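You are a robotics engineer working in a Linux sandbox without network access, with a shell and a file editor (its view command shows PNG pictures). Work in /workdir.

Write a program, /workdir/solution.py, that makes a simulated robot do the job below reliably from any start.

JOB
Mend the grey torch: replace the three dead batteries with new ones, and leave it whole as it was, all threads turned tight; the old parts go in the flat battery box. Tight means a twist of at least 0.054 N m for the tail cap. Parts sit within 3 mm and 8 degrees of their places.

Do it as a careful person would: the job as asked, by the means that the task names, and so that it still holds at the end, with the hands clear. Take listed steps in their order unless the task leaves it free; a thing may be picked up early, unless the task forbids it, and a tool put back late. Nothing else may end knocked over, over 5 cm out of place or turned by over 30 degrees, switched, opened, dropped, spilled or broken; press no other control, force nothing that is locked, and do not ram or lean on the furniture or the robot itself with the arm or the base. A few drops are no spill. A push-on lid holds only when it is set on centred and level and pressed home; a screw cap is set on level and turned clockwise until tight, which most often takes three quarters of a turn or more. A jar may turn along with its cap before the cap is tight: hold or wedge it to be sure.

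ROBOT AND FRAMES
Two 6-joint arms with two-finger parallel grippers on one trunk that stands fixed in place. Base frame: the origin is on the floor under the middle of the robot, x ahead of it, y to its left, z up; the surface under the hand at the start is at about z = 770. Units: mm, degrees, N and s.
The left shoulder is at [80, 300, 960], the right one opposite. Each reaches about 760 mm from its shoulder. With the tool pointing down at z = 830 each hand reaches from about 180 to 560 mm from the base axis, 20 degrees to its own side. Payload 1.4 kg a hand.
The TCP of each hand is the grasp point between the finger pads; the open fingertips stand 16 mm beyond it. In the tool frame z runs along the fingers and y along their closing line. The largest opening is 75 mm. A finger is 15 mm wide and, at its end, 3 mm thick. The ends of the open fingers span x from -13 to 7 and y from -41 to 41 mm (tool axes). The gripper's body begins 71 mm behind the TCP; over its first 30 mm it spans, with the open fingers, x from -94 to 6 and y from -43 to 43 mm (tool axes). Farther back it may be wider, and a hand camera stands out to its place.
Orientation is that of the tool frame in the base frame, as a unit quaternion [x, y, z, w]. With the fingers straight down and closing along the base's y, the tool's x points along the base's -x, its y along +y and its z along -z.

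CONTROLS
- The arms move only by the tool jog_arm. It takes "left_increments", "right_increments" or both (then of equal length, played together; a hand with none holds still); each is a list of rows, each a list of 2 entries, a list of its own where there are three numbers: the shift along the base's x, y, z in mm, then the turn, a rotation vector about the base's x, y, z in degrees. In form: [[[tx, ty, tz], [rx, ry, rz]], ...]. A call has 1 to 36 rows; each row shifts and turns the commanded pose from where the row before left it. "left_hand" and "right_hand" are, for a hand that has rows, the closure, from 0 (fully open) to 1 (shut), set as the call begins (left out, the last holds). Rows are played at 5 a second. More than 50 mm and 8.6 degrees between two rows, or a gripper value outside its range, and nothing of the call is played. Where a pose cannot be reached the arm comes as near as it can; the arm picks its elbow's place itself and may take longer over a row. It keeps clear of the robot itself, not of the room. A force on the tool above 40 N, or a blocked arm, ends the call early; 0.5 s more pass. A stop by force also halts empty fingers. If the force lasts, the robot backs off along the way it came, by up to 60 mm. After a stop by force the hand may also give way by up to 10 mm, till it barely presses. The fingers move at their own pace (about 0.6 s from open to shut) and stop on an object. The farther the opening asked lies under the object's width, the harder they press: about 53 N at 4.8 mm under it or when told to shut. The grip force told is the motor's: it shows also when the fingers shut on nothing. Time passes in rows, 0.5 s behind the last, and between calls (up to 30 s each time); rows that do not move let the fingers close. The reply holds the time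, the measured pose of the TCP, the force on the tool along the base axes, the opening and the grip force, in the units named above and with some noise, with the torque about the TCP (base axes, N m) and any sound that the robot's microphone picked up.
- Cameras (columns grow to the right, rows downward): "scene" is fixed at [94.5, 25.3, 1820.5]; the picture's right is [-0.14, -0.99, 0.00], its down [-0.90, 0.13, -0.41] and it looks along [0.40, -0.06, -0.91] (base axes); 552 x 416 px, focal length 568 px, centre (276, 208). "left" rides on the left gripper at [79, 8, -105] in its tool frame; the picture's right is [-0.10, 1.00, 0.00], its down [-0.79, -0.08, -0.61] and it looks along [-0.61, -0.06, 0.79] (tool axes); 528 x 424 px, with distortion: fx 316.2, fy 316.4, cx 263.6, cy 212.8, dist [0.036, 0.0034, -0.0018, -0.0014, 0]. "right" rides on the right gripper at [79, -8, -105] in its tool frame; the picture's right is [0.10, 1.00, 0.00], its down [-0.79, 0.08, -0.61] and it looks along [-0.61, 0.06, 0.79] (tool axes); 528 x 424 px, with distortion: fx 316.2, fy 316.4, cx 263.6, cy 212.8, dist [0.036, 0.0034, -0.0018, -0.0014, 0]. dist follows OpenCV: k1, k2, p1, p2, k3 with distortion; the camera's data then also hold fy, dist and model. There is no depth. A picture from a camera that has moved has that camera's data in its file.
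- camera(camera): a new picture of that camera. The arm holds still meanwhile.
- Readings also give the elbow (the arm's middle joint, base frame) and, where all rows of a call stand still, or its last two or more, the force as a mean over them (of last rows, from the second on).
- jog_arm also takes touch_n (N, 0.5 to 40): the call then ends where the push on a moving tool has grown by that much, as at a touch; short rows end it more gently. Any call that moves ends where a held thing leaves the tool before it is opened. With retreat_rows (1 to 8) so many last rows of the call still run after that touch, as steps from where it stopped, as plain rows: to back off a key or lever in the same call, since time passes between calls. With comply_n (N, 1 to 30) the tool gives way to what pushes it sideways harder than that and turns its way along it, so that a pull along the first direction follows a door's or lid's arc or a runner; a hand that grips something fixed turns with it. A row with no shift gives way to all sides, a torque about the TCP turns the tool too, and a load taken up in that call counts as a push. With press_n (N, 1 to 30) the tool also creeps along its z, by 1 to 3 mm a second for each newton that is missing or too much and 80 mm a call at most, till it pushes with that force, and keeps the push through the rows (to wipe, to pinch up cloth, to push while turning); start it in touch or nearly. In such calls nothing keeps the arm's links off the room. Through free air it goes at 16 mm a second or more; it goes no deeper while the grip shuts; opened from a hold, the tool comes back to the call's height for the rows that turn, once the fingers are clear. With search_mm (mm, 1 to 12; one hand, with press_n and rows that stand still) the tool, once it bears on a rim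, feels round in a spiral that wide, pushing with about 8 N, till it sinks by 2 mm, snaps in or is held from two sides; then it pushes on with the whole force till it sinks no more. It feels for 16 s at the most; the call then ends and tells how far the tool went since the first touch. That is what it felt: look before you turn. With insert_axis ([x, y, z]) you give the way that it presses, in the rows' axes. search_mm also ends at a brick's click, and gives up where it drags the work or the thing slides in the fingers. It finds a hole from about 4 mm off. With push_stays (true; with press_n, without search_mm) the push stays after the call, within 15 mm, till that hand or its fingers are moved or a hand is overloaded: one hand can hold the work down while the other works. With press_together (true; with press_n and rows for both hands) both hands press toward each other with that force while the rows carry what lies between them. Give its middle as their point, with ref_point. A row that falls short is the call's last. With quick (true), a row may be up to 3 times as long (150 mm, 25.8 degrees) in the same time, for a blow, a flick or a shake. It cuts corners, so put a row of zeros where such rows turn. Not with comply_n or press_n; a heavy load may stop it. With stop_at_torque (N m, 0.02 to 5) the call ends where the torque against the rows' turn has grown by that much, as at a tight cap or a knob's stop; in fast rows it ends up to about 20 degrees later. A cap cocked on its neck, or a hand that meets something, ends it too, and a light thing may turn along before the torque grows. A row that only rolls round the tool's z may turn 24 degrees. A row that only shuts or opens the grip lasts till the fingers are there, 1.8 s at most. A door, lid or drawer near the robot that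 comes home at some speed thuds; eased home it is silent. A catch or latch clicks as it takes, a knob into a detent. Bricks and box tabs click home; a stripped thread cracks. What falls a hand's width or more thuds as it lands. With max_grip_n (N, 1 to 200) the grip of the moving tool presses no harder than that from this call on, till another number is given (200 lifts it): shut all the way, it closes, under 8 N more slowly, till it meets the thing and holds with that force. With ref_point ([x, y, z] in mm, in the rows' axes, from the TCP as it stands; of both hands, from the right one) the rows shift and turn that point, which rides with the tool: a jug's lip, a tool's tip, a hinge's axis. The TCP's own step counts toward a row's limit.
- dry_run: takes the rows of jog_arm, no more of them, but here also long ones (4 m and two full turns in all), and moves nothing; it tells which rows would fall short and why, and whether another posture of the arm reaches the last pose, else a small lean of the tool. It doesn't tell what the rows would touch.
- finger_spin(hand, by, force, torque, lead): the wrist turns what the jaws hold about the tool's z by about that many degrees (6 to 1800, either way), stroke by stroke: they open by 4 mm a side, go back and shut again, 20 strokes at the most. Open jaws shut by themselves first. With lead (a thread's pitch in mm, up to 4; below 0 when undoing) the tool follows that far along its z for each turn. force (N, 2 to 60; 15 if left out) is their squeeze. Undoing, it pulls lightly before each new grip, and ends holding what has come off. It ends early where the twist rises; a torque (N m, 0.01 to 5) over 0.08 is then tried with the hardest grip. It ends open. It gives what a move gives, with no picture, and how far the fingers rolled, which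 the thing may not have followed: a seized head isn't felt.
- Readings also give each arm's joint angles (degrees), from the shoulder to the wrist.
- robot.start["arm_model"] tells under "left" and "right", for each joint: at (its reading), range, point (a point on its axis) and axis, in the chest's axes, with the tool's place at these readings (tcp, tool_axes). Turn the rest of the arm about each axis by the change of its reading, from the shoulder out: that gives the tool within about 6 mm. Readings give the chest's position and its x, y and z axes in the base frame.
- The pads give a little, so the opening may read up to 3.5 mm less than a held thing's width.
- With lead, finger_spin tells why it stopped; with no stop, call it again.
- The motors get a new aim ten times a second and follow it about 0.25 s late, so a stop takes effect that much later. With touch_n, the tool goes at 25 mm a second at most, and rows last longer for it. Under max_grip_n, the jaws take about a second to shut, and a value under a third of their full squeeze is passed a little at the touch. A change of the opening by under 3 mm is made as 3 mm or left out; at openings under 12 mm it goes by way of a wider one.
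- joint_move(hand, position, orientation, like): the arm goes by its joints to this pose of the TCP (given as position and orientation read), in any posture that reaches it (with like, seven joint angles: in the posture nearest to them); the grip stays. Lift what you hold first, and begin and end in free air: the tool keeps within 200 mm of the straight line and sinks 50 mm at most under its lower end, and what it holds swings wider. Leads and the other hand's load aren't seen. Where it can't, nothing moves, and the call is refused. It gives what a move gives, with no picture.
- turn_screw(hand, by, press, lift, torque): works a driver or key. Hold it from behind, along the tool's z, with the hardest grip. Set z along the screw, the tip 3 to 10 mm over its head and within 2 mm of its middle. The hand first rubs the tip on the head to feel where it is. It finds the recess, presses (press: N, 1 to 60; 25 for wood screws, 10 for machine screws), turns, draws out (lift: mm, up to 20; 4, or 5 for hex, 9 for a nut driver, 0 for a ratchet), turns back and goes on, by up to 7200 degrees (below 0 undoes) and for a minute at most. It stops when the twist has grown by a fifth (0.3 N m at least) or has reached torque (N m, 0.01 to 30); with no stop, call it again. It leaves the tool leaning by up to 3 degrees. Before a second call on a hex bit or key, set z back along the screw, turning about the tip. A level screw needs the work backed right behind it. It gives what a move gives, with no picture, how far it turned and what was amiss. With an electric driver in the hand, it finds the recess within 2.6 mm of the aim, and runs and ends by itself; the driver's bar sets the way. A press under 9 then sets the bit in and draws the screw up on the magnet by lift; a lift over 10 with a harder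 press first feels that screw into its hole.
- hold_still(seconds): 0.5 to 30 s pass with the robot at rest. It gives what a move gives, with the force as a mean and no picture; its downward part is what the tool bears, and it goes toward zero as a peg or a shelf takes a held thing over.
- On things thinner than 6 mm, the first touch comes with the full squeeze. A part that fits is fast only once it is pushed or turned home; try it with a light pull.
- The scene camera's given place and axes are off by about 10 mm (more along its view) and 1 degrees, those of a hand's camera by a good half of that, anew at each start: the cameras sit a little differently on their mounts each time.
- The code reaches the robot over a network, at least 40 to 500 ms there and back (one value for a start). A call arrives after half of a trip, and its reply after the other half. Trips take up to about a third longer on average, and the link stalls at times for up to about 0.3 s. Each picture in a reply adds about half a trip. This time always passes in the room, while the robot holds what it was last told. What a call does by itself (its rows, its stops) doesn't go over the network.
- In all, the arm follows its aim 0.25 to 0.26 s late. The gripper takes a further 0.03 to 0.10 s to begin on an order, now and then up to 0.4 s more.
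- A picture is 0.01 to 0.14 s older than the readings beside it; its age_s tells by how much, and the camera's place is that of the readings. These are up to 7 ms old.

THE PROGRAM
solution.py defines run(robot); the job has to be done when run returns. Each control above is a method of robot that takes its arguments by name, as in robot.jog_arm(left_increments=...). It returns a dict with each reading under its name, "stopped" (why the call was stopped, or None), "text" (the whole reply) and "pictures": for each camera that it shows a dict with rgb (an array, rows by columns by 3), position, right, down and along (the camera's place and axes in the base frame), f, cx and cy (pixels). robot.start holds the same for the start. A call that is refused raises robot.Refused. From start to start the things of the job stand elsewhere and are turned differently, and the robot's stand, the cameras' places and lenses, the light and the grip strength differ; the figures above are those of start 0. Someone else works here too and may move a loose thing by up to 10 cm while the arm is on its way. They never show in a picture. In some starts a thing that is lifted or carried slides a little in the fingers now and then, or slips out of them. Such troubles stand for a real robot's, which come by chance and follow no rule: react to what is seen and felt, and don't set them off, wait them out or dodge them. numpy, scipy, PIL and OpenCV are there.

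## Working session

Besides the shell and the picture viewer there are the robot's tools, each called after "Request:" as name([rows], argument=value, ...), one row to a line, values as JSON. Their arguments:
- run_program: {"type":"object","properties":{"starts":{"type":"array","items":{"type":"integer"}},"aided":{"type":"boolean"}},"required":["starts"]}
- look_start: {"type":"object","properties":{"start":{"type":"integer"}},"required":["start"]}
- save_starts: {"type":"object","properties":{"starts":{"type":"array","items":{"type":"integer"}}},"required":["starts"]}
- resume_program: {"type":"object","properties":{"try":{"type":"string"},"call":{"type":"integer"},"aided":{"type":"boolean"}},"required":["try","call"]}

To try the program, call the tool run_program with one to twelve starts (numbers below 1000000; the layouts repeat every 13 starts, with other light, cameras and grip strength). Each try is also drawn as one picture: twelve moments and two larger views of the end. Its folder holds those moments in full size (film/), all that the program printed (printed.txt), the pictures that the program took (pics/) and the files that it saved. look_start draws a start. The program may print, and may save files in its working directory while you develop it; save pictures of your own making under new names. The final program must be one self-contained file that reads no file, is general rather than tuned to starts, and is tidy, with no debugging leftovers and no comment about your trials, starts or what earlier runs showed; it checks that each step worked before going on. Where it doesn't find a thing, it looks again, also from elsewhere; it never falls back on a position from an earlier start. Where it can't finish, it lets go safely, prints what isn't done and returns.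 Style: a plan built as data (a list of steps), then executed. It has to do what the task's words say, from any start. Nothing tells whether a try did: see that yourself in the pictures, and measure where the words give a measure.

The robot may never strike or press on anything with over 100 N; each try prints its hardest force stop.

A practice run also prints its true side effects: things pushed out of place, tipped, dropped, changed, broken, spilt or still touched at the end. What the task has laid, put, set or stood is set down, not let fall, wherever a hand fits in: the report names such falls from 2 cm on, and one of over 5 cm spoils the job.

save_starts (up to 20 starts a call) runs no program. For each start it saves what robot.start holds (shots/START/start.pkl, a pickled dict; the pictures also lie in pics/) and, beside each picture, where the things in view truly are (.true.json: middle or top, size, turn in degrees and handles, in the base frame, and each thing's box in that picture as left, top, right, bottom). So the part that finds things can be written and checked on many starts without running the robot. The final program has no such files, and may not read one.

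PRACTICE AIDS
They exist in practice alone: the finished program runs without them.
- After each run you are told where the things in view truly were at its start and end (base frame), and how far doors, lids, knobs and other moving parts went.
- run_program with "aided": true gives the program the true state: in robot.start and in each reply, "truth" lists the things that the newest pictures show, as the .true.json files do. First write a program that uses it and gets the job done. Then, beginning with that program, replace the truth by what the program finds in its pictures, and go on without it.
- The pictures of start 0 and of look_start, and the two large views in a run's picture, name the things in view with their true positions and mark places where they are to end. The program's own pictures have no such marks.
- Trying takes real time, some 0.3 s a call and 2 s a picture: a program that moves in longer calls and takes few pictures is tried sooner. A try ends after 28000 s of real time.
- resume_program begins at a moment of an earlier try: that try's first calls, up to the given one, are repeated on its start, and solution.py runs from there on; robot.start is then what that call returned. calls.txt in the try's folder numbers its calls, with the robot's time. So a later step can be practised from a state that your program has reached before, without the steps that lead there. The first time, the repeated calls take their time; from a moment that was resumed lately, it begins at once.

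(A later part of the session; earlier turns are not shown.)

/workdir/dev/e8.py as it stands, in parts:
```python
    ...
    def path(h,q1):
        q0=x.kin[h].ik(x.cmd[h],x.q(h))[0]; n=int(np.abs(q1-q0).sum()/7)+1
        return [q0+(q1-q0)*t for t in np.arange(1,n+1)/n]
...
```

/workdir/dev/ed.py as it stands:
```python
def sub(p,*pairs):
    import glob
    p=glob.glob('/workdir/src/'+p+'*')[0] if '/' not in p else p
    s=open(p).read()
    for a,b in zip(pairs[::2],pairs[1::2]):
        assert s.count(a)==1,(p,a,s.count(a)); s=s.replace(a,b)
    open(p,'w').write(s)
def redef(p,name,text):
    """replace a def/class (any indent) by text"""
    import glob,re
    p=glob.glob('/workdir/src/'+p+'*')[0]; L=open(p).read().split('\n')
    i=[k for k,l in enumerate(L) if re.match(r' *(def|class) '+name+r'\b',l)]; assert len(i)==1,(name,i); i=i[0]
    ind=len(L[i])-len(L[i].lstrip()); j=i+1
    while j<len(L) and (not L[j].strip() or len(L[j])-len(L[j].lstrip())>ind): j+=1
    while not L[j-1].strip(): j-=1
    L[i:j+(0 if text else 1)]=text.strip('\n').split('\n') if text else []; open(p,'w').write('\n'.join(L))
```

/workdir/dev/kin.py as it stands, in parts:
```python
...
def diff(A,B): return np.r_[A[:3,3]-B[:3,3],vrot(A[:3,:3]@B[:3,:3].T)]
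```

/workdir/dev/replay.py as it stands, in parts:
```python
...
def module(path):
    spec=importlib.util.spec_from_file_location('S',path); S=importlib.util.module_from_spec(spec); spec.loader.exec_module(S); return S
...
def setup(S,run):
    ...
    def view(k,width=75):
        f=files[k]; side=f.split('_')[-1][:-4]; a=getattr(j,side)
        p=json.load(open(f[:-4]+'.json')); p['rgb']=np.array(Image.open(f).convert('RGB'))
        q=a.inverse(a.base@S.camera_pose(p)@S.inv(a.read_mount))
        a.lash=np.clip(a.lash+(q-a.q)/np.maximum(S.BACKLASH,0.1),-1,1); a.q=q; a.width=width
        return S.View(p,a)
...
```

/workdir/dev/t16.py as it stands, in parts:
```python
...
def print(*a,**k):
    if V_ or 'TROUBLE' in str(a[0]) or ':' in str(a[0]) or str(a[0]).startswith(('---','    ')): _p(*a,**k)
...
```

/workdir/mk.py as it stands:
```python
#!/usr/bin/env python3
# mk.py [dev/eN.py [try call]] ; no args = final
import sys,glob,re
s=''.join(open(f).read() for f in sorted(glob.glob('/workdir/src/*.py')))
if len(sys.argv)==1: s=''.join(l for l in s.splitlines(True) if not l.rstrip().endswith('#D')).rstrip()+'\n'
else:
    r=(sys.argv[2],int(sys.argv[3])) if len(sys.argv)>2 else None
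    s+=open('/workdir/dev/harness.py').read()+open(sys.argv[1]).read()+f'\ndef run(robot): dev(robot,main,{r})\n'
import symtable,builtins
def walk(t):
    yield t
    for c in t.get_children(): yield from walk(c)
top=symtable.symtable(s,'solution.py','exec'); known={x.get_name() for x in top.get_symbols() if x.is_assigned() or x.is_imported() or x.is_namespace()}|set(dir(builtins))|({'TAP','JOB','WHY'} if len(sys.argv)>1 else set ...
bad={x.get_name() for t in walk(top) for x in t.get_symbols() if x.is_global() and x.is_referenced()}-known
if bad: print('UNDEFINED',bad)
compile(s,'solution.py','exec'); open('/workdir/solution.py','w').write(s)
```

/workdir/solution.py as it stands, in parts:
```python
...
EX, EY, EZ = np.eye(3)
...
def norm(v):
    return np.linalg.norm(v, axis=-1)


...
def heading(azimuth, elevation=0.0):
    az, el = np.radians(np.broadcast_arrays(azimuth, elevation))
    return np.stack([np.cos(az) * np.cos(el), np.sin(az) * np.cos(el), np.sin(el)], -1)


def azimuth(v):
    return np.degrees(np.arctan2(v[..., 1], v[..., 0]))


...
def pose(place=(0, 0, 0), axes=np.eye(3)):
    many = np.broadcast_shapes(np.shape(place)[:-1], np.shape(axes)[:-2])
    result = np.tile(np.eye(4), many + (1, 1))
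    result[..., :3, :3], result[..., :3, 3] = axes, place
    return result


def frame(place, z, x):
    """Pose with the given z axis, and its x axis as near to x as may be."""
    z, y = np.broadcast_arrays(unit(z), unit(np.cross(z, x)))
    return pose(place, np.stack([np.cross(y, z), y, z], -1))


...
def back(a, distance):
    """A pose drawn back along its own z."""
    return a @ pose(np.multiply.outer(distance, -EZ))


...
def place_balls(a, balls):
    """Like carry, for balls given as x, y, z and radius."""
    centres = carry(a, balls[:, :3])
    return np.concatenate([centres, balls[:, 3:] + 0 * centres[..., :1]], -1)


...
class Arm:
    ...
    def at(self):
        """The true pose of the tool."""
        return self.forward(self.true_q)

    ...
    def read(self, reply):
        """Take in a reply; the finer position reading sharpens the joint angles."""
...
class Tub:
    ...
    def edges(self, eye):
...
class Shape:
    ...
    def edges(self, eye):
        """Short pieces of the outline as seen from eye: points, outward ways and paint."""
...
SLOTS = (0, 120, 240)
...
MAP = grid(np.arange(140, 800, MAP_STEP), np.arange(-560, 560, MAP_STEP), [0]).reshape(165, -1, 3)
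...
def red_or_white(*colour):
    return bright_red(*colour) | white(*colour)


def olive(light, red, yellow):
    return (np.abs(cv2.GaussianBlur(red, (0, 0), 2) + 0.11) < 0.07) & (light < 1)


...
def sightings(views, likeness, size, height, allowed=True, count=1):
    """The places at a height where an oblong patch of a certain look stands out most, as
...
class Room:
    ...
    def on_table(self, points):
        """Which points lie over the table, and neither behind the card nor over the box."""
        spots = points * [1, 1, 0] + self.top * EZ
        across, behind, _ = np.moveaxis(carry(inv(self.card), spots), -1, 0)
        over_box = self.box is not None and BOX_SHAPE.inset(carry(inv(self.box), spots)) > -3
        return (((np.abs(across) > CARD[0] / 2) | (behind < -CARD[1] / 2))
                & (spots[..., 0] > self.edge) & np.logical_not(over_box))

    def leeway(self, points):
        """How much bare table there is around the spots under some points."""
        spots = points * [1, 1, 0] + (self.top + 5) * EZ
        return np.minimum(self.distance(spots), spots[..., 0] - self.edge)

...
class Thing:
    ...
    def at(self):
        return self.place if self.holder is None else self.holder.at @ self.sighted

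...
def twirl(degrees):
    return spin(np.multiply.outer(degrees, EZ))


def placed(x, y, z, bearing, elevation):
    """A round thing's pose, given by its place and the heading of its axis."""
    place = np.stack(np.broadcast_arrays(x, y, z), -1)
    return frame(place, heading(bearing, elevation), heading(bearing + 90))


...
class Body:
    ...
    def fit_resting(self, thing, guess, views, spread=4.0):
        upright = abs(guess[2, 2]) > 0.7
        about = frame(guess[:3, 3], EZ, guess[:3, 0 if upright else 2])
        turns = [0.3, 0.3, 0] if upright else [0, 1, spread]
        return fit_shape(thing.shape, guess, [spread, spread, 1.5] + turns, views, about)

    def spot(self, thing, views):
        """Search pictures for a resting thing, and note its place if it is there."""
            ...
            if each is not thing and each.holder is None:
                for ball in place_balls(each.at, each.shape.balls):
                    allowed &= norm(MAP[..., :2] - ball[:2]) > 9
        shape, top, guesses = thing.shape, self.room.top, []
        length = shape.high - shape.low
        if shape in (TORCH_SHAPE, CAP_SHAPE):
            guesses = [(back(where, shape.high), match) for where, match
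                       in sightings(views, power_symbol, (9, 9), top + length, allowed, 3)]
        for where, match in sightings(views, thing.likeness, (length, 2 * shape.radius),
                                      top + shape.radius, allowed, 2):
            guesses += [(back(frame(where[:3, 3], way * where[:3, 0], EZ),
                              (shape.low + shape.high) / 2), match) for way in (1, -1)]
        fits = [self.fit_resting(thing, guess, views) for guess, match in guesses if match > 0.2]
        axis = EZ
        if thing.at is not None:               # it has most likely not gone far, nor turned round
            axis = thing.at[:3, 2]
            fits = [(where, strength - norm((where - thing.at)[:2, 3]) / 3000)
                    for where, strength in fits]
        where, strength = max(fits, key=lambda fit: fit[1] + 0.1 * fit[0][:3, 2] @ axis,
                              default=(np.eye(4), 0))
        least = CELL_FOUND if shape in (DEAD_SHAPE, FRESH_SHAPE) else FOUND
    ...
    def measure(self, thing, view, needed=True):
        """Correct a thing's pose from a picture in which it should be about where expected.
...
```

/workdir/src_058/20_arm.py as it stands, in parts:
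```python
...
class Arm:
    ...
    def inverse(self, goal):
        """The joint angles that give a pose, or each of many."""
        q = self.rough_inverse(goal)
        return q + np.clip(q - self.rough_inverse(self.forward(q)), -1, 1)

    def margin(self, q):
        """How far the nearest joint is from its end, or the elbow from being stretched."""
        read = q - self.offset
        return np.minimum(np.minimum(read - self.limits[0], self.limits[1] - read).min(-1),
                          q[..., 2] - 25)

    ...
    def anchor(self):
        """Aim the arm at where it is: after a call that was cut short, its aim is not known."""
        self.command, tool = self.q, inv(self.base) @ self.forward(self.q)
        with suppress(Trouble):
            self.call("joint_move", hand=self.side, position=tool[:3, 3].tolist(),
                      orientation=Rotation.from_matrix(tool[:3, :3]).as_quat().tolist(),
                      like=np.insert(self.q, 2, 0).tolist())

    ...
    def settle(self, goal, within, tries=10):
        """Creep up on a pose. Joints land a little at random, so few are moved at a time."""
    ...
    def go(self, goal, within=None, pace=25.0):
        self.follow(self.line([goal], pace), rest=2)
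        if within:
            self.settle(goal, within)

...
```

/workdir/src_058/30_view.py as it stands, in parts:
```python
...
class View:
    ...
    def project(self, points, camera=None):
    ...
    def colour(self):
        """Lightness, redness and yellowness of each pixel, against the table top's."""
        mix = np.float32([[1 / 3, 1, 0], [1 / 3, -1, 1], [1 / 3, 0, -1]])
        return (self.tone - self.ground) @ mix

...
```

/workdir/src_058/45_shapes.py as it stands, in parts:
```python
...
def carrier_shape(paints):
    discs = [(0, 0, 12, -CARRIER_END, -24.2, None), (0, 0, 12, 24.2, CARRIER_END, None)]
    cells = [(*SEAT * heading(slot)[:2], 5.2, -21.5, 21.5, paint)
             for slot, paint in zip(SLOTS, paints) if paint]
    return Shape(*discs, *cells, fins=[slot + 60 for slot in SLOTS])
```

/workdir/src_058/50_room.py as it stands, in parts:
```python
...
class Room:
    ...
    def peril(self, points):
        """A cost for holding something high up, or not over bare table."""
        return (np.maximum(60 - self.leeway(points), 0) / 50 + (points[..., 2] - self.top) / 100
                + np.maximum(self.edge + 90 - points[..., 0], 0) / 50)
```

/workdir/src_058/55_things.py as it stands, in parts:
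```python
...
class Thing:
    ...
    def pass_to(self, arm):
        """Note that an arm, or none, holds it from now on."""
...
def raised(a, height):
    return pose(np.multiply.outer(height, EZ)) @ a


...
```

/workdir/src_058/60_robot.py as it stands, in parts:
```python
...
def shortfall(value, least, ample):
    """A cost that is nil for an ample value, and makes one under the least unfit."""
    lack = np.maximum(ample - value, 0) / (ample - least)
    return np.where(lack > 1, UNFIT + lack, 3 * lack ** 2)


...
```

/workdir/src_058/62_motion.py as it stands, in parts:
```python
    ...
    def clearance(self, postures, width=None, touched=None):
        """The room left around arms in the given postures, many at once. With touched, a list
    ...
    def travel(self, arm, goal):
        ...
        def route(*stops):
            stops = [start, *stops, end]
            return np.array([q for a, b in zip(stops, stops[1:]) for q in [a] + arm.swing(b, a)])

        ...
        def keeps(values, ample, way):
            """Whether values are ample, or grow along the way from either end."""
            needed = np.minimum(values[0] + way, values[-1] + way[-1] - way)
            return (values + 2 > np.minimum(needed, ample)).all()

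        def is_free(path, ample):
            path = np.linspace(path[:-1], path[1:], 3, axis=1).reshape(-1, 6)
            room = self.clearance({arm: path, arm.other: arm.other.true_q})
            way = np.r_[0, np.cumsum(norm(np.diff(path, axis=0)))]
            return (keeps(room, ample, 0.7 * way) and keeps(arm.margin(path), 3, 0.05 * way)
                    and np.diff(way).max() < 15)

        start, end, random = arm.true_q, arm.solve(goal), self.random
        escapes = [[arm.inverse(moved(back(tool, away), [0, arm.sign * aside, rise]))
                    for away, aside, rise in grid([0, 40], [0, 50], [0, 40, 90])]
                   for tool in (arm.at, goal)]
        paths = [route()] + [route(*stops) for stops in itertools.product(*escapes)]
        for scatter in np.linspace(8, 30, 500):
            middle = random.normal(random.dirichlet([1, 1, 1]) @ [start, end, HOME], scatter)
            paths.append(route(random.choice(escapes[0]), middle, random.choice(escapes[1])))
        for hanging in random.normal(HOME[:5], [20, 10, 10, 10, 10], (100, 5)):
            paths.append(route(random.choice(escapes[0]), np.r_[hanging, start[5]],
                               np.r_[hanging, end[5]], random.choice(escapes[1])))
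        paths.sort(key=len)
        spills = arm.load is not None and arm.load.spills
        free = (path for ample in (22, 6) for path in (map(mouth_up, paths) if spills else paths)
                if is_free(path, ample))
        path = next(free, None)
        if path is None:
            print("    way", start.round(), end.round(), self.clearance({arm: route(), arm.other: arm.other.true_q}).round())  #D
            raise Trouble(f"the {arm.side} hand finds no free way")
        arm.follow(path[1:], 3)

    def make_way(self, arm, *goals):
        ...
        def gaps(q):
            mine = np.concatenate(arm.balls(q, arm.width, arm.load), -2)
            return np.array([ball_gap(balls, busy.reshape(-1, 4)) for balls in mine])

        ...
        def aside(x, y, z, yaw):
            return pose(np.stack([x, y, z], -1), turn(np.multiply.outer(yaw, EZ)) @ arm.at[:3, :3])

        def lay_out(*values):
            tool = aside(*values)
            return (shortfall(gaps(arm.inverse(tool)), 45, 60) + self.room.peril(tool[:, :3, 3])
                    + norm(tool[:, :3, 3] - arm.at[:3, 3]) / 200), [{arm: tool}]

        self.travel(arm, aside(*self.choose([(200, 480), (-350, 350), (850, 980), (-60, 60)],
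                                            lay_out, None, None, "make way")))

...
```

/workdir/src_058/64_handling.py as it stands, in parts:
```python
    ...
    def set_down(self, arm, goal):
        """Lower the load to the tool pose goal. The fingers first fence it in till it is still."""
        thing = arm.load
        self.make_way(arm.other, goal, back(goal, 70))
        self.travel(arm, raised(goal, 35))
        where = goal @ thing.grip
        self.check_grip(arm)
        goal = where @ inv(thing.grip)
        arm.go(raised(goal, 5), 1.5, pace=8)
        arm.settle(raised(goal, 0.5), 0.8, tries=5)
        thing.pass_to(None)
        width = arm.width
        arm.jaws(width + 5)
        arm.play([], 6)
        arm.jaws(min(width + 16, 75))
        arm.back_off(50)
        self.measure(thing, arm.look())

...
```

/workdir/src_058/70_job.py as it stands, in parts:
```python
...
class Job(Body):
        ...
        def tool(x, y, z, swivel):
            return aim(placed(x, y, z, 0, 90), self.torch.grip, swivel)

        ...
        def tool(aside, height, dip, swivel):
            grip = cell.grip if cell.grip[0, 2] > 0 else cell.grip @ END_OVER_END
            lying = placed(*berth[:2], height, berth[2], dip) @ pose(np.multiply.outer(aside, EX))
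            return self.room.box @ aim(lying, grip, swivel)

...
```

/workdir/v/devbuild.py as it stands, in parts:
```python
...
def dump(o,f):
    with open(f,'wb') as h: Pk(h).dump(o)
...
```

```bash
cd /workdir; sed -n 594,612p runs/059_start116/calls.txt | tr '\n' ';'; cat > dev/t125.py <<'E'
import sys; sys.path.insert(0,'/workdir/dev')
from replay import *
S=module(sys.argv[1]); j,view=setup(S,'059_start116')
c=j.carrier; top=j.room.top
sets={k:[view(n,w) for n in ns] for k,ns,w in (('a',(718,720,722),75),('b',(755,757,759),75),('c',(792,795,797),75),('r',(709,),69))}
pickle.dump(0,open('/tmp/x','wb'))
print('FOUND',S.FOUND)
j.paints[:]=['white',None,'red']; c.shape=S.carrier_shape(j.paints); j.things=[c]
for k,views in sets.items():
    for az in (130,-50):
        res=[]
        for ph in range(0,360,40):
            w,s=j.fit_resting(c,S.frame([247,166,top+12],S.heading(az),S.EZ)@S.twirl(ph),views); res.append(round(s,2))
        print(k,az,w[:3,3],round(S.azimuth(w[:3,2])),res)
    if k!='r':
        print([(w[:3,3],round(m,2)) for w,m in S.sightings(views,c.likeness,(52.4,24),top+12,j.room.on_table(S.MAP),4)])
import cv2
rows=[]
for v in sets['a']+sets['r']:
    px=v.project(np.array([[247,166,top+12.]]))[0].round().astype(int)
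    col=v.colour(); x0,y0=np.clip(px[0]-66,0,528-132),np.clip(px[1]-53,0,424-106)
    crop=col[y0:y0+106,x0:x0+132]
    print('light at',crop[43:63,56:76,0].mean().round(3),np.percentile(crop[43:63,56:76,0],[10,50,90]).round(3)*100,'around',np.median(crop[...,0]).round(3))
    rows.append(np.vstack([np.clip(crop[...,0]*2,0,1),np.clip(crop[...,1]+.5,0,1),np.clip(crop[...,2]+.5,0,1)]))
cv2.imwrite('/workdir/v/a.png',cv2.resize(np.uint8(np.hstack(rows)*255),None,fx=2.5,fy=2.5))
E
python3 dev/t125.py solution.py; grep -n "def colour" -A14 src/30_view.py; grep -n "^def fit_shape" -A48 src/45_shapes.py
```

```text
594 969.1 s jog_arm;595 976.3 s jog_arm;596 976.4 s camera;597 978.2 s jog_arm;598 979.2 s jog_arm;599 980.1 s jog_arm;600 981.1 s jog_arm;601 982.0 s jog_arm;602 983.0 s jog_arm;603 984.5 s jog_arm;604 985.2 s joint_move;605 986.0 s joint_move;606 987.1 s jog_arm;607 989.3 s jog_arm;608 991.4 s jog_arm;609 991.4 s camera;610 993.3 s jog_arm;611 994.2 s jog_arm;612 995.2 s jog_arm;misfit 0.23861675823335818 [-0.3  0.6  0.5  1.1 -2.7  1.6] [-0.2 -0.1 -0.  -5.7  0.5  2.7]
top 767.5
FOUND 0.3
a 130 [228.4 175.4 775.7] 129 [np.float64(0.14), np.float64(0.15), np.float64(0.17), np.float64(0.1), np.float64(0.1), np.float64(0.17), np.float64(0.18), np.float64(0.17), np.float64(0.17)]
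a -50 [220.7 168.7 780.2] -51 [np.float64(0.14), np.float64(0.13), np.float64(0.12), np.float64(0.13), np.float64(0.16), np.float64(0.12), np.float64(0.15), np.float64(0.18), np.float64(0.13)]
[(array([440. ,  -8. , 779.5]), np.float64(0.43)), (array([288. , -20. , 779.5]), np.float64(0.4)), (array([360. ,   4. , 779.5]), np.float64(0.39)), (array([440. , -28. , 779.5]), np.float64(0.36))]
b 130 [229.8 174.  776.3] 129 [np.float64(0.12), np.float64(0.08), np.float64(0.17), np.float64(0.1), np.float64(0.1), np.float64(0.16), np.float64(0.14), np.float64(0.14), np.float64(0.18)]
b -50 [225.2 169.9 778.4] -53 [np.float64(0.12), np.float64(0.14), np.float64(0.12), np.float64(0.14), np.float64(0.13), np.float64(0.11), np.float64(0.11), np.float64(0.18), np.float64(0.1)]
[(array([364. ,   4. , 779.5]), np.float64(0.49)), (array([440. ,   0. , 779.5]), np.float64(0.4)), (array([284. , -20. , 779.5]), np.float64(0.33)), (array([440. , -20. , 779.5]), np.float64(0.31))]
c 130 [228.9 174.3 777.2] 129 [np.float64(0.14), np.float64(0.14), np.float64(0.15), np.float64(0.14), np.float64(0.1), np.float64(0.14), np.float64(0.15), np.float64(0.17), np.float64(0.17)]
c -50 [243.1 186.4 777.3] -50 [np.float64(0.14), np.float64(0.14), np.float64(0.14), np.float64(0.13), np.float64(0.14), np.float64(0.12), np.float64(0.17), np.float64(0.18), np.float64(0.15)]
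[(array([360. ,   4. , 779.5]), np.float64(0.52)), (array([436. ,  28. , 779.5]), np.float64(0.44)), (array([440. , -16. , 779.5]), np.float64(0.38)), (array([436. ,   8. , 779.5]), np.float64(0.38))]
r 130 [234.6 167.9 780.8] 136 [np.float64(0.08), np.float64(0.09), np.float64(0.0), np.float64(0.03), np.float64(0.01), np.float64(0.01), np.float64(0.05), np.float64(0.07), np.float64(0.01)]
r -50 [240.8 160.1 779.1] -53 [np.float64(0.03), np.float64(0.0), np.float64(0.05), np.float64(0.06), np.float64(0.02), np.float64(0.01), np.float64(0.03), np.float64(-0.0), np.float64(0.04)]
light at 0.246 [-11.5  11.3  86.4] around 0.431
light at -0.197 [-56.6 -24.7  40.3] around -0.104
light at 0.162 [-35.7  -5.6  99.8] around -0.031
light at 0.042 [-73.7   0.9  80.7] around 0.151
59:    def colour(self):
60-        """Lightness, redness and yellowness of each pixel, against the table top's."""
61-        mix = np.float32([[1 / 3, 1, 0], [1 / 3, -1, 1], [1 / 3, 0, -1]])
62-        return (self.tone - self.ground) @ mix
63-
64-    def values(self, image, points):
65-        """What an image of this view holds where points of the room lie; NaN if unseen."""
66-        pixels = self.project(points)
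67-        values = sample(image, pixels)
68-        values[sample(self.free, pixels) == 0] = np.nan
69-        return values
70-
71-    def flatten(self, pixels):
72-        """Pixels as points of the undistorted image plane."""
73-        flat = (np.asarray(pixels, float) - self.centre) / self.focal
153:def fit_shape(shape, guess, spread, views, about=None):
154-    """The pose near guess at which the shape's outline suits the views best.
155-
156-    spread tells how far off the guess may be, along and about the axes of a pose. Returns
157-    the pose and by how much the edges there stand out."""
158-    def rate(steps):
159-        columns = np.float32(4 * (steps @ slopes + reach))
160-        rows = np.broadcast_to(np.arange(len(table), dtype=np.float32), columns.shape).copy()
161-        edges = cv2.remap(table, columns, rows, cv2.INTER_LINEAR).sum(1)
162-        return edges - 0.5 * norm(steps + total) ** 2
163-
164-    spread, random = np.array(spread, float), np.random.default_rng(0)
165-    about = pose(guess[:3, 3]) if about is None else about
166-    where, total = guess, np.zeros(6)
167-    for reach, count, blurs in (48, 15000, (2.5, 1.6, 1)), (16, 0, (1.5, 1, 0.6, 0.3)):
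168-        outlines = [Outline(shape, where, view, reach) for view in views]
169-        scores = np.vstack([outline.scores for outline in outlines])
170-        if len(scores) < 6:
171-            return guess, 0.0
172-        scores -= scores.mean(1, keepdims=True)
173-        slopes = np.hstack([outline.slopes(about) for outline in outlines]) * spread[:, None]
174-        steps = np.vstack([np.zeros((100, 6)), random.normal(size=(count, 6))])
175-        for blur in blurs:
176-            table = np.float32(gaussian_filter1d(scores, 4 * blur))
177-            scatter = inv(slopes @ slopes.T / len(table) / (0.5 * blur) ** 2 + 5 / blur * np.eye(6))
178-            for _ in range(3):
179-                best = steps[np.argsort(-rate(steps))[:100]]
180-                tries = random.multivariate_normal(np.zeros(6), scatter, (20, 100)) + best
181-                steps = np.vstack([best, *tries])
182-        step = steps[np.argsort(-rate(steps))[:1 if count else 20]].mean(0)
183-        strength = rate(step[None])[0] / len(table)
184-        change = about @ moved(np.eye(4), step * spread) @ inv(about)
185-        where, about, total = change @ where, change @ about, total + step
186-    return where, strength
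187-
188-
189-def plus_end(cell, view, in_slot=False):
190-    """Above 0 if the ring that is printed near a cell's plus end lies up the pose's z axis.
191-    A cell in a slot is looked at more on its bare side, where the x axis points."""
192-    facing = azimuth(carry(inv(cell), view.camera[:3, 3])) * (0.7 if in_slot else 1)
193-    heights = np.outer([1, -1], np.arange(8, 15.5, 0.5))[..., None] + [-2.5, 0, 2.5]
194-    skin = 5.2 * heading(facing + np.arange(-36, 37, 6)) + heights[..., None, None] * EZ
195-    green = sample(view.tone[..., 1], view.project(carry(cell, skin)))
196-    steps = green[:, :, 1:2] - green[:, :, ::2]
197-    ring = np.percentile([steps.min(2), -steps.max(2)], 20, axis=-1).max((0, 2))
198-    print("  ring", ring)  #D
199-    return ring[0] - ring[1]
200-
201-
```

View /workdir/v/a.png

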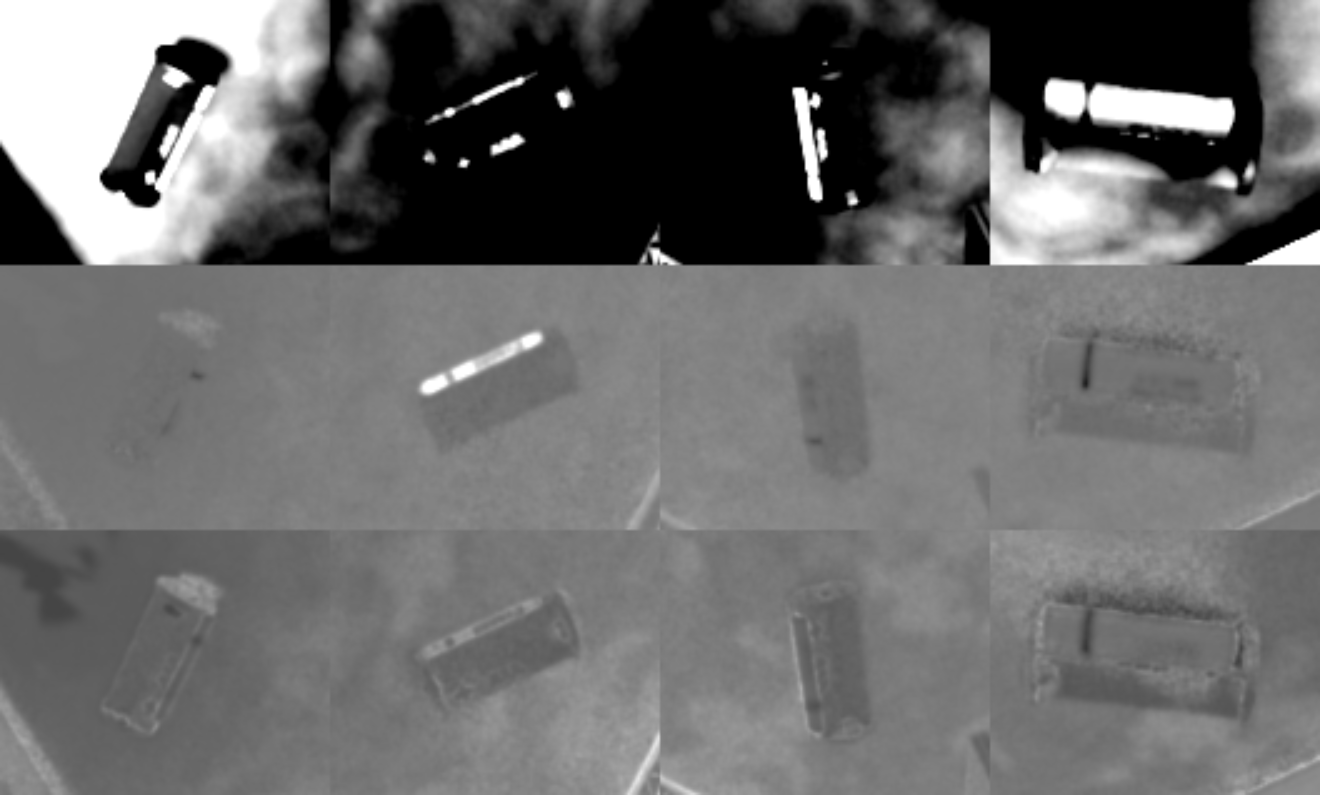

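```bash
cd /workdir; cat > dev/t125.py <<'E'
import sys; sys.path.insert(0,'/workdir/dev')
from replay import *
import cv2
S=module(sys.argv[1]); j,view=setup(S,'059_start116')
c=j.carrier; top=j.room.top
sets={k:[view(n,w) for n in ns] for k,ns,w in (('a',(718,720,722),75),('a2',(724,726,728),75),('b',(755,757,759),75),('c',(792,795,797),75),('r',(709,),69))}
j.paints[:]=['white',None,'red']; c.shape=S.carrier_shape(j.paints); j.things=[c]
def contrast(light,red,yellow):
    return (np.abs(light-cv2.GaussianBlur(light,(0,0),20))>0.25)|(red>0.45)
def black(light,red,yellow):
    return (light<cv2.GaussianBlur(light,(0,0),20)-0.2)|S.red_or_white(light,red,yellow)
def edgy(light,red,yellow):
    return np.clip(cv2.morphologyEx(cv2.GaussianBlur(light,(0,0),1),cv2.MORPH_GRADIENT,np.ones((9,9)))-0.25,0,0.5)*2
for k,views in sets.items():
    for az in (40,-140):
        res=[]
        for ph in range(0,360,40):
            w,s=j.fit_resting(c,S.frame([247,166,top+12],S.heading(az),S.EZ)@S.twirl(ph),views); res.append(round(float(s),2))
        print(k,az,w[:3,3],round(S.azimuth(w[:3,2])),res)
    if k!='r':
      for f in (contrast,black,edgy):
        print('   ',f.__name__,[(w[:2,3].tolist(),round(S.azimuth(w[:3,0])),round(float(m),2)) for w,m in S.sightings(views,f,(52.4,24),top+12,j.room.on_table(S.MAP)&(j.room.leeway(S.MAP)>0),4)])
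E
python3 dev/t125.py solution.py; grep -n "^def fit_turn" -A22 src/45_shapes.py; sed -n 308,320p src/45_shapes.py
```

```text
misfit 0.23861675823335818 [-0.3  0.6  0.5  1.1 -2.7  1.6] [-0.2 -0.1 -0.  -5.7  0.5  2.7]
top 767.5
a 40 [246.  168.9 778.9] 40 [0.47, 0.33, 0.41, 0.55, 0.31, 0.38, 0.59, 0.4, 0.39]
a -140 [246.1 169.3 778.1] -140 [0.47, 0.29, 0.3, 0.49, 0.38, 0.41, 0.71, 0.55, 0.32]
    contrast [([284.0, -16.0], 124, 0.7), ([364.0, 4.0], 0, 0.57), ([280.0, -100.0], 0, 0.51), ([436.0, -24.0], 0, 0.47)]
    black [([284.0, -16.0], 124, 0.56), ([304.0, 96.0], 76, 0.55), ([308.0, 152.0], 80, 0.53), ([276.0, -100.0], 0, 0.52)]
    edgy [([284.0, -16.0], 144, 0.77), ([364.0, 0.0], 0, 0.67), ([276.0, -96.0], 0, 0.54), ([296.0, 260.0], 56, 0.53)]
a2 40 [248.5 166.1 778.4] 33 [0.44, 0.37, 0.47, 0.54, 0.39, 0.28, 0.56, 0.45, 0.33]
a2 -140 [247.4 167.9 779.4] -140 [0.41, 0.24, 0.36, 0.45, 0.37, 0.43, 0.69, 0.57, 0.38]
    contrast [([324.0, 136.0], 92, 0.59), ([180.0, 200.0], 84, 0.5), ([324.0, 156.0], 88, 0.5), ([332.0, 196.0], 72, 0.48)]
    black [([312.0, 156.0], 84, 0.47), ([348.0, 216.0], 0, 0.44), ([312.0, 136.0], 80, 0.42), ([256.0, 172.0], 48, 0.41)]
    edgy [([260.0, 172.0], 64, 0.62), ([240.0, 156.0], 0, 0.51), ([188.0, 204.0], 84, 0.5), ([348.0, 212.0], 0, 0.5)]
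b 40 [246.7 167.7 778.7] 40 [0.53, 0.33, 0.47, 0.56, 0.35, 0.45, 0.67, 0.48, 0.46]
b -140 [247.1 167.6 778.7] -139 [0.49, 0.37, 0.36, 0.55, 0.42, 0.44, 0.71, 0.62, 0.34]
    contrast [([364.0, 4.0], 0, 0.7), ([284.0, -16.0], 124, 0.62), ([320.0, 144.0], 144, 0.47), ([308.0, 164.0], 80, 0.39)]
    black [([312.0, 160.0], 80, 0.61), ([364.0, 4.0], 0, 0.57), ([284.0, -16.0], 124, 0.56), ([308.0, 140.0], 92, 0.51)]
    edgy [([364.0, 0.0], 0, 0.75), ([288.0, -20.0], 144, 0.69), ([184.0, -40.0], 88, 0.51), ([236.0, 156.0], 0, 0.49)]
c 40 [245.8 168.8 779.6] 41 [0.45, 0.3, 0.45, 0.5, 0.32, 0.4, 0.59, 0.41, 0.4]
c -140 [246.  168.6 779.1] -139 [0.41, 0.33, 0.32, 0.47, 0.39, 0.39, 0.64, 0.59, 0.3]
    contrast [([364.0, 8.0], 0, 0.71), ([284.0, -16.0], 124, 0.57), ([316.0, 76.0], 152, 0.45), ([296.0, 268.0], 60, 0.44)]
    black [([308.0, 164.0], 88, 0.57), ([364.0, 8.0], 0, 0.56), ([304.0, 92.0], 72, 0.55), ([284.0, -20.0], 124, 0.51)]
    edgy [([364.0, 4.0], 0, 0.85), ([284.0, -16.0], 140, 0.6), ([296.0, 264.0], 56, 0.52), ([248.0, 168.0], 40, 0.48)]
r 40 [247.  169.1 778.3] 37 [0.28, 0.34, 0.4, 0.33, 0.37, 0.32, 0.26, 0.37, 0.39]
r -140 [253.6 165.7 776.6] -143 [0.27, 0.31, 0.31, 0.21, 0.4, 0.48, 0.45, 0.45, 0.33]
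265:def fit_turn(shape, guess, doubt, view, any_slot=False):
266-    """By how much the carrier is turned about its axis from a guess that has some doubt, and
267-    that may have mistaken one slot for another. Returns that turn, the doubt that is left, and
268-    the shift across the line of sight."""
269-    square = frame(guess[:3, 3], guess[:3, 2], view.camera[:3, 3] - guess[:3, 3])
270-    tones = max((stripes(shape, square @ spin(slope * EX), view) for slope in range(-6, 7, 2)),
271-                key=lambda tones: np.nansum((tones[5:] - tones[:-5]) ** 2))
272-    turns, shifts = np.arange(-180, 180, 2.5), np.arange(-6, 6.1, 0.25)
273-    labels = cross_section(shape, turns + azimuth((inv(square) @ guess)[:3, 0]),
274-                           carry(inv(square), view.camera[:3, 3])[0])
275-    surprise = (turns / doubt) ** 2
276-    if any_slot:
277-        surprise = np.minimum(surprise, (wrap(turns, 120) / doubt) ** 2 + 5)
278-    odds = match_stripes(labels, tones) - ((shifts / 2.5) ** 2 + surprise[:, None]) / 2
279-    odds = np.exp(odds - odds.max())
280-    best = odds.sum(1).argmax()
281-    doubt = np.sqrt(np.average(wrap(turns - turns[best], 120) ** 2, weights=odds.sum(1)))
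282-    return turns[best], doubt, shifts[odds[best].argmax()] * square[:3, 1]
283-
284-
285-PAINTS = {"red": [6.0, -3, -3], "white": [0.0, 2, 6], "on wood": [-4.5, 0, 8]}
286-FIN = np.array([11.5, 1.0, 49])
287-SLOTS = (0, 120, 240)
def carrier_shape(paints):
    discs = [(0, 0, 12, -CARRIER_END, -24.2, None), (0, 0, 12, 24.2, CARRIER_END, None)]
    cells = [(*SEAT * heading(slot)[:2], 5.2, -21.5, 21.5, paint)
             for slot, paint in zip(SLOTS, paints) if paint]
    return Shape(*discs, *cells, fins=[slot + 60 for slot in SLOTS])
```

```bash
cd /workdir; cat > dev/t126.py <<'E'
import sys; sys.path.insert(0,'/workdir/dev')
from replay import *
import cv2, time
S=module(sys.argv[1]); j,view=setup(S,'059_start116')
c=j.carrier; top=j.room.top
sets={k:[view(n,w) for n in ns] for k,ns,w in (('a',(718,720,722),75),('a2',(724,726,728),75),('b',(755,757,759),75),('b2',(762,764,766),75),('c',(792,795,797),75),('c2',(799,801,803),75),('d',(830,832,834),75),('e',(866,869,871),75))}
j.paints[:]=['white',None,'red']; c.shape=S.carrier_shape(j.paints)
j.torch.shape=S.BODY_SHAPE; j.torch.place=S.placed(297,-123,top+16,180,0)
j.dead[0].place=S.placed(367,-2,top+5,0,0); j.dead[1].place=S.placed(285,-20,top+5,140,0); j.fresh[1].shape=S.FRESH_SHAPE; j.fresh[1].place=S.placed(299,263,top+5,57,0)
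j.cap.place=S.pose([320,417,top])
j.things=[c,j.torch,j.dead[0],j.dead[1],j.fresh[1],j.cap]
allowed=j.room.on_table(S.MAP)
for each in j.things[1:]:
    for ball in S.place_balls(each.at,each.shape.balls): allowed&=S.norm(S.MAP[...,:2]-ball[:2])>9
def grad(light,k): return cv2.morphologyEx(cv2.GaussianBlur(light,(0,0),1),cv2.MORPH_GRADIENT,np.ones((k,k)))
def e9(l,r,y): return np.clip(grad(l,9)-0.25,0,0.5)*2
def e5(l,r,y): return np.clip(grad(l,5)-0.15,0,0.33)*3
def neutral(l,r,y): return S.red_or_white(l,r,y)|((r+y<-0.12)&(l<0))
def dark(l,r,y): return S.red_or_white(l,r,y)|(l<cv2.morphologyEx(l,cv2.MORPH_CLOSE,np.ones((41,41)))-0.45)
def closed(l,r,y): return cv2.morphologyEx(np.uint8(grad(l,3)>0.2),cv2.MORPH_CLOSE,cv2.getStructuringElement(cv2.MORPH_ELLIPSE,(21,21)))
for f in (e9,e5,neutral,dark,closed):
    print(f.__name__)
    for k,views in sets.items():
        s=S.sightings(views,f,(52.4,24),top+12,allowed&(j.room.leeway(S.MAP)>8),12)
        d=[S.norm(w[:2,3]-[247,168]) for w,m in s]; i=int(np.argmax(np.array(d)<20))
        print('   ',k,'rank',i if d[i]<20 else None,s[i][0][:2,3],round(S.azimuth(s[i][0][:3,0])),round(float(s[i][1]),2),'best',s[0][0][:2,3],round(float(s[0][1]),2))
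E
python3 dev/t126.py solution.py
```

```text
misfit 0.23861675823335818 [-0.3  0.6  0.5  1.1 -2.7  1.6] [-0.2 -0.1 -0.  -5.7  0.5  2.7]
top 767.5
e9
    a rank 1 [252. 172.] 40 0.52 best [276. -96.] 0.54
    a2 rank 0 [260. 172.] 64 0.62 best [260. 172.] 0.62
    b rank 1 [236. 156.] 0 0.49 best [364.   8.] 0.55
    b2 rank 0 [260. 172.] 56 0.6 best [260. 172.] 0.6
    c rank 1 [244. 164.] 36 0.48 best [364.   8.] 0.69
    c2 rank 0 [260. 176.] 56 0.64 best [260. 176.] 0.64
    d rank 0 [252. 172.] 48 0.53 best [252. 172.] 0.53
    e rank 1 [248. 168.] 40 0.53 best [364.   8.] 0.67
e5
    a rank 2 [248. 168.] 40 0.45 best [ 276. -100.] 0.48
    a2 rank 0 [260. 172.] 64 0.55 best [260. 172.] 0.55
    b rank 1 [236. 156.] 0 0.43 best [364.   8.] 0.52
    b2 rank 0 [260. 172.] 64 0.53 best [260. 172.] 0.53
    c rank 1 [248. 168.] 40 0.42 best [364.   8.] 0.63
    c2 rank 0 [260. 176.] 56 0.57 best [260. 176.] 0.57
    d rank 1 [248. 168.] 40 0.48 best [364.   8.] 0.48
    e rank 1 [248. 168.] 40 0.48 best [364.   8.] 0.61
neutral
    a rank 0 [244. 168.] 36 0.39 best [244. 168.] 0.39
    a2 rank 0 [244. 164.] 36 0.51 best [244. 164.] 0.51
    b rank 1 [248. 168.] 36 0.37 best [364.   8.] 0.37
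    b2 rank 0 [244. 164.] 36 0.51 best [244. 164.] 0.51
    c rank 1 [244. 168.] 36 0.39 best [364.   8.] 0.44
    c2 rank 0 [244. 164.] 28 0.37 best [244. 164.] 0.37
    d rank 0 [244. 168.] 40 0.38 best [244. 168.] 0.38
    e rank 1 [248. 168.] 28 0.36 best [364.   8.] 0.43
dark
    a rank 1 [244. 168.] 40 0.46 best [ 280. -100.] 0.52
    a2 rank 0 [252. 168.] 48 0.59 best [252. 168.] 0.59
    b rank 2 [236. 160.] 28 0.41 best [364.   8.] 0.45
    b2 rank 0 [252. 172.] 40 0.56 best [252. 172.] 0.56
    c rank 0 [248. 168.] 40 0.46 best [248. 168.] 0.46
    c2 rank 0 [256. 172.] 40 0.52 best [256. 172.] 0.52
    d rank 0 [244. 168.] 40 0.44 best [244. 168.] 0.44
    e rank 0 [244. 168.] 40 0.47 best [244. 168.] 0.47
closed
    a rank 0 [244. 168.] 40 0.72 best [244. 168.] 0.72
    a2 rank 0 [256. 172.] 56 0.58 best [256. 172.] 0.58
    b rank 0 [248. 168.] 40 0.71 best [248. 168.] 0.71
    b2 rank 0 [248. 168.] 40 0.65 best [248. 168.] 0.65
    c rank 0 [248. 168.] 40 0.72 best [248. 168.] 0.72
    c2 rank 0 [260. 176.] 56 0.62 best [260. 176.] 0.62
    d rank 0 [248. 168.] 40 0.73 best [248. 168.] 0.73
    e rank 0 [248. 168.] 40 0.74 best [248. 168.] 0.74
```

```bash
cd /workdir; python3 - <<'E'
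import sys; sys.path.insert(0,'/workdir/dev')
from ed import *
sub('50','''def olive(light, red, yellow):''','''def motley(light, red, yellow):
    """Patches of any colour that are full of edges."""
    steps = cv2.morphologyEx(cv2.GaussianBlur(light, (0, 0), 1), cv2.MORPH_GRADIENT, None)
    disc = cv2.getStructuringElement(cv2.MORPH_ELLIPSE, (21, 21))
    return cv2.morphologyEx(np.uint8(steps > 0.2), cv2.MORPH_CLOSE, disc)


def olive(light, red, yellow):''')
sub('64','''        for where, match in sightings(views, thing.likeness, (length, 2 * shape.radius),
                                      top + shape.radius, allowed, 2):
            guesses += [(back(frame(where[:3, 3], way * where[:3, 0], EZ),
                              (shape.low + shape.high) / 2), match) for way in (1, -1)]
''','''        size, height, rolls = (length, 2 * shape.radius), top + shape.radius, [0]
        patches = sightings(views, thing.likeness, size, height, allowed, 2)
        if shape.fins and len(shape.rods) < 5:     # the carrier rolls an empty slot upward
            patches += sightings(views, motley, size, height,
                                 allowed & (self.room.leeway(MAP) > 8), 2)
            rolls = SLOTS
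        for (where, match), way, roll in itertools.product(patches, (1, -1), rolls):
            lying = frame(where[:3, 3], way * where[:3, 0], EZ) @ twirl(roll)
            guesses.append((back(lying, (shape.low + shape.high) / 2), match))
''')
E
./mk.py /tmp/s.py; sed -i 's/^\(.*print("  spot".*\)$/\1/' /tmp/s.py; ./mk.py; cp solution.py /tmp/new.py; cp final_058.py solution.py
cat > dev/t127.py <<'E'
src=open('/workdir/dev/t126.py').read()
exec(src[:src.index('allowed=')])
sets.update({k:[view(n,75) for n in ns] for k,ns in (('x1',(731,733,735)),('x2',(738,740,742)),('x3',(744,746,748)),('x4',(768,770,772)),('x5',(775,777,779)))})
fr=j.fit_resting; L=[]
def rec(*a,**k):
    r=fr(*a,**k); L.append(r); return r
j.fit_resting=rec
for k,views in sets.items():
    c.place=S.frame([240,172,top+12],S.heading(-140),S.EZ); L.clear(); t=time.time()
    ok=j.spot(c,views)
    false=[s for w,s in L if S.norm(w[:2,3]-[247,168])>30]
    print(k,ok,c.at[:3,3],round(S.azimuth(c.at[:3,2])),'roll',round(S.azimuth(c.at[2,:3])),'best',round(max(s for w,s in L),2) if L else None,'false',round(max(false+[0]),2),len(L),round(time.time()-t,1))
    if k=='a':
        c.doubt=360; 
        for n in (718,720,722):
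            print('     measure',round(j.measure(c,view(n,75),needed=False),2),c.at[:3,3],'roll',round(S.azimuth(c.at[2,:3])),round(c.doubt))
E
python3 dev/t127.py /tmp/new.py
```

```text
misfit 0.23861675823335818 [-0.3  0.6  0.5  1.1 -2.7  1.6] [-0.2 -0.1 -0.  -5.7  0.5  2.7]
top 767.5
a True [245.3 169.1 780.5] -140 roll 120 best 0.71 false 0.38 24 5.1
     measure 1.12 [243.9 168.8 778.8] roll 110 20
     measure 0.75 [247.1 170.4 779.3] roll 105 13
     measure 0.78 [246.3 169.1 778.3] roll 108 9
a2 True [246.6 168.8 778.8] -140 roll 120 best 0.56 false 0.19 24 4.8
b True [246.1 168.3 778.2] -140 roll 120 best 0.71 false 0.39 24 4.7
b2 True [246.4 168.4 778.2] -140 roll 120 best 0.71 false 0.06 24 5.2
c True [245.4 169.4 778.8] -139 roll 120 best 0.62 false 0.32 24 5.1
c2 True [246.5 167.9 778.8] -139 roll 120 best 0.49 false 0.12 24 4.8
d True [244.9 168.9 780.7] -140 roll 120 best 0.69 false 0.3 24 4.7
e True [245.1 168.9 780.5] -139 roll 120 best 0.7 false 0.4 24 4.6
x1 False [240.  172.  779.5] -140 roll 0 best 0.18 false 0.18 24 4.5
x2 False [240.  172.  779.5] -140 roll 0 best 0.14 false 0.14 24 4.8
x3 False [240.  172.  779.5] -140 roll 0 best 0.21 false 0.21 24 4.4
x4 False [240.  172.  779.5] -140 roll 0 best 0.26 false 0.26 24 4.5
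x5 False [240.  172.  779.5] -140 roll 0 best 0.2 false 0.2 24 5.0Traceback (most recent call last):
  File "/workdir/./mk.py", line 8, in <module>
    s+=open('/workdir/dev/harness.py').read()+open(sys.argv[1]).read()+f'\ndef run(robot): dev(robot,main,{r})\n'
                                              ~~~~^^^^^^^^^^^^^
FileNotFoundError: [Errno 2] No such file or directory: '/tmp/s.py'
sed: can't read /tmp/s.py: No such file or directory
```

```bash
cd /workdir; python3 - <<'E'
import sys; sys.path.insert(0,'/workdir/dev')
from ed import *
sub('64','''        if shape.fins and len(shape.rods) < 5:     # the carrier rolls an empty slot upward
''','''        if shape.fins and len(shape.rods) < 2 + len(SLOTS):    # an empty, black slot rolls upward
''')
sub('64','''        arm.go(raised(goal, 5), 1.5, pace=8)
        arm.settle(raised(goal, 0.5), 0.8, tries=5)
        thing.pass_to(None)
''','''        try:
            arm.go(raised(goal, 5), pace=8)
            for height, within in (5, 1.5), (0.5, 0.8):
                arm.settle(raised(goal, height), within, tries=5)
        except Trouble:
            if arm.width < arm.held_width - 5 or norm((goal - arm.at)[:3, 3]) > 13:
                raise
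            arm.anchor()                       # it has met the table a little early
        thing.pass_to(None)
''')
sub('62','''            room = self.clearance({arm: path, arm.other: arm.other.true_q})
            way = np.r_[0, np.cumsum(norm(np.diff(path, axis=0)))]
            return (keeps(room, ample, 0.7 * way) and keeps(arm.margin(path), 3, 0.05 * way)
                    and np.diff(way).max() < 15)
''','''            way = np.r_[0, np.cumsum(norm(np.diff(path, axis=0)))]
            return (np.diff(way).max() < 15 and keeps(arm.margin(path), 3, 0.05 * way)
                    and keeps(self.clearance({arm: path}), ample, 0.7 * way)
                    and keeps(self.clearance({arm: path, arm.other: arm.other.true_q}),
                              min(ample, 22), 0.7 * way))
''')
sub('62','''        free = (path for ample in (22, 6) for path in (map(mouth_up, paths) if spills else paths)
                if is_free(path, ample))
''','''        free = (path for ample, some in ((32, direct), (22, paths), (6, paths))
                for path in (map(mouth_up, some) if spills else some) if is_free(path, ample))
''')
sub('62','''        paths = [route()] + [route(*stops) for stops in itertools.product(*escapes)]
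''','''        paths = [route()] + [route(*stops) for stops in itertools.product(*escapes)]
        direct = sorted(paths, key=len)
''')
sub('62','''            tool = aside(*values)
            return (shortfall(gaps(arm.inverse(tool)), 45, 60) + self.room.peril(tool[:, :3, 3])
                    + norm(tool[:, :3, 3] - arm.at[:3, 3]) / 200), [{arm: tool}]
''','''            tool = aside(*values)
            q = arm.inverse(tool)
            return (shortfall(gaps(q), 45, 60) + shortfall(self.clearance({arm: q}), 0, 50)
                    + self.room.peril(tool[:, :3, 3])
                    + norm(tool[:, :3, 3] - arm.at[:3, 3]) / 200), [{arm: tool}]
''')
E
grep -n "^def shortfall" -A6 src/*.py; grep -n "^UNFIT" src/*.py; cat mk.py
```

```text
src/60_robot.py:19:def shortfall(value, least, ample):
src/60_robot.py-20-    """A cost that is nil for an ample value, and makes one under the least unfit."""
src/60_robot.py-21-    lack = np.maximum(ample - value, 0) / (ample - least)
src/60_robot.py-22-    return np.where(lack > 1, UNFIT + lack, 3 * lack ** 2)
src/60_robot.py-23-
src/60_robot.py-24-
src/60_robot.py-25-def tips_above(level, tool, width):
src/60_robot.py:14:UNFIT = 100
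#!/usr/bin/env python3
# mk.py [dev/eN.py [try call]] ; no args = final
import sys,glob,re
s=''.join(open(f).read() for f in sorted(glob.glob('/workdir/src/*.py')))
if len(sys.argv)==1: s=''.join(l for l in s.splitlines(True) if not l.rstrip().endswith('#D')).rstrip()+'\n'
else:
    r=(sys.argv[2],int(sys.argv[3])) if len(sys.argv)>2 else None
    s+=open('/workdir/dev/harness.py').read()+open(sys.argv[1]).read()+f'\ndef run(robot): dev(robot,main,{r})\n'
import symtable,builtins
def walk(t):
    yield t
    for c in t.get_children(): yield from walk(c)
top=symtable.symtable(s,'solution.py','exec'); known={x.get_name() for x in top.get_symbols() if x.is_assigned() or x.is_imported() or x.is_namespace()}|set(dir(builtins))|({'TAP','JOB','WHY'} if len(sys.argv)>1 else set())
bad={x.get_name() for t in walk(top) for x in t.get_symbols() if x.is_global() and x.is_referenced()}-known
if bad: print('UNDEFINED',bad)
compile(s,'solution.py','exec'); open('/workdir/solution.py','w').write(s)
```

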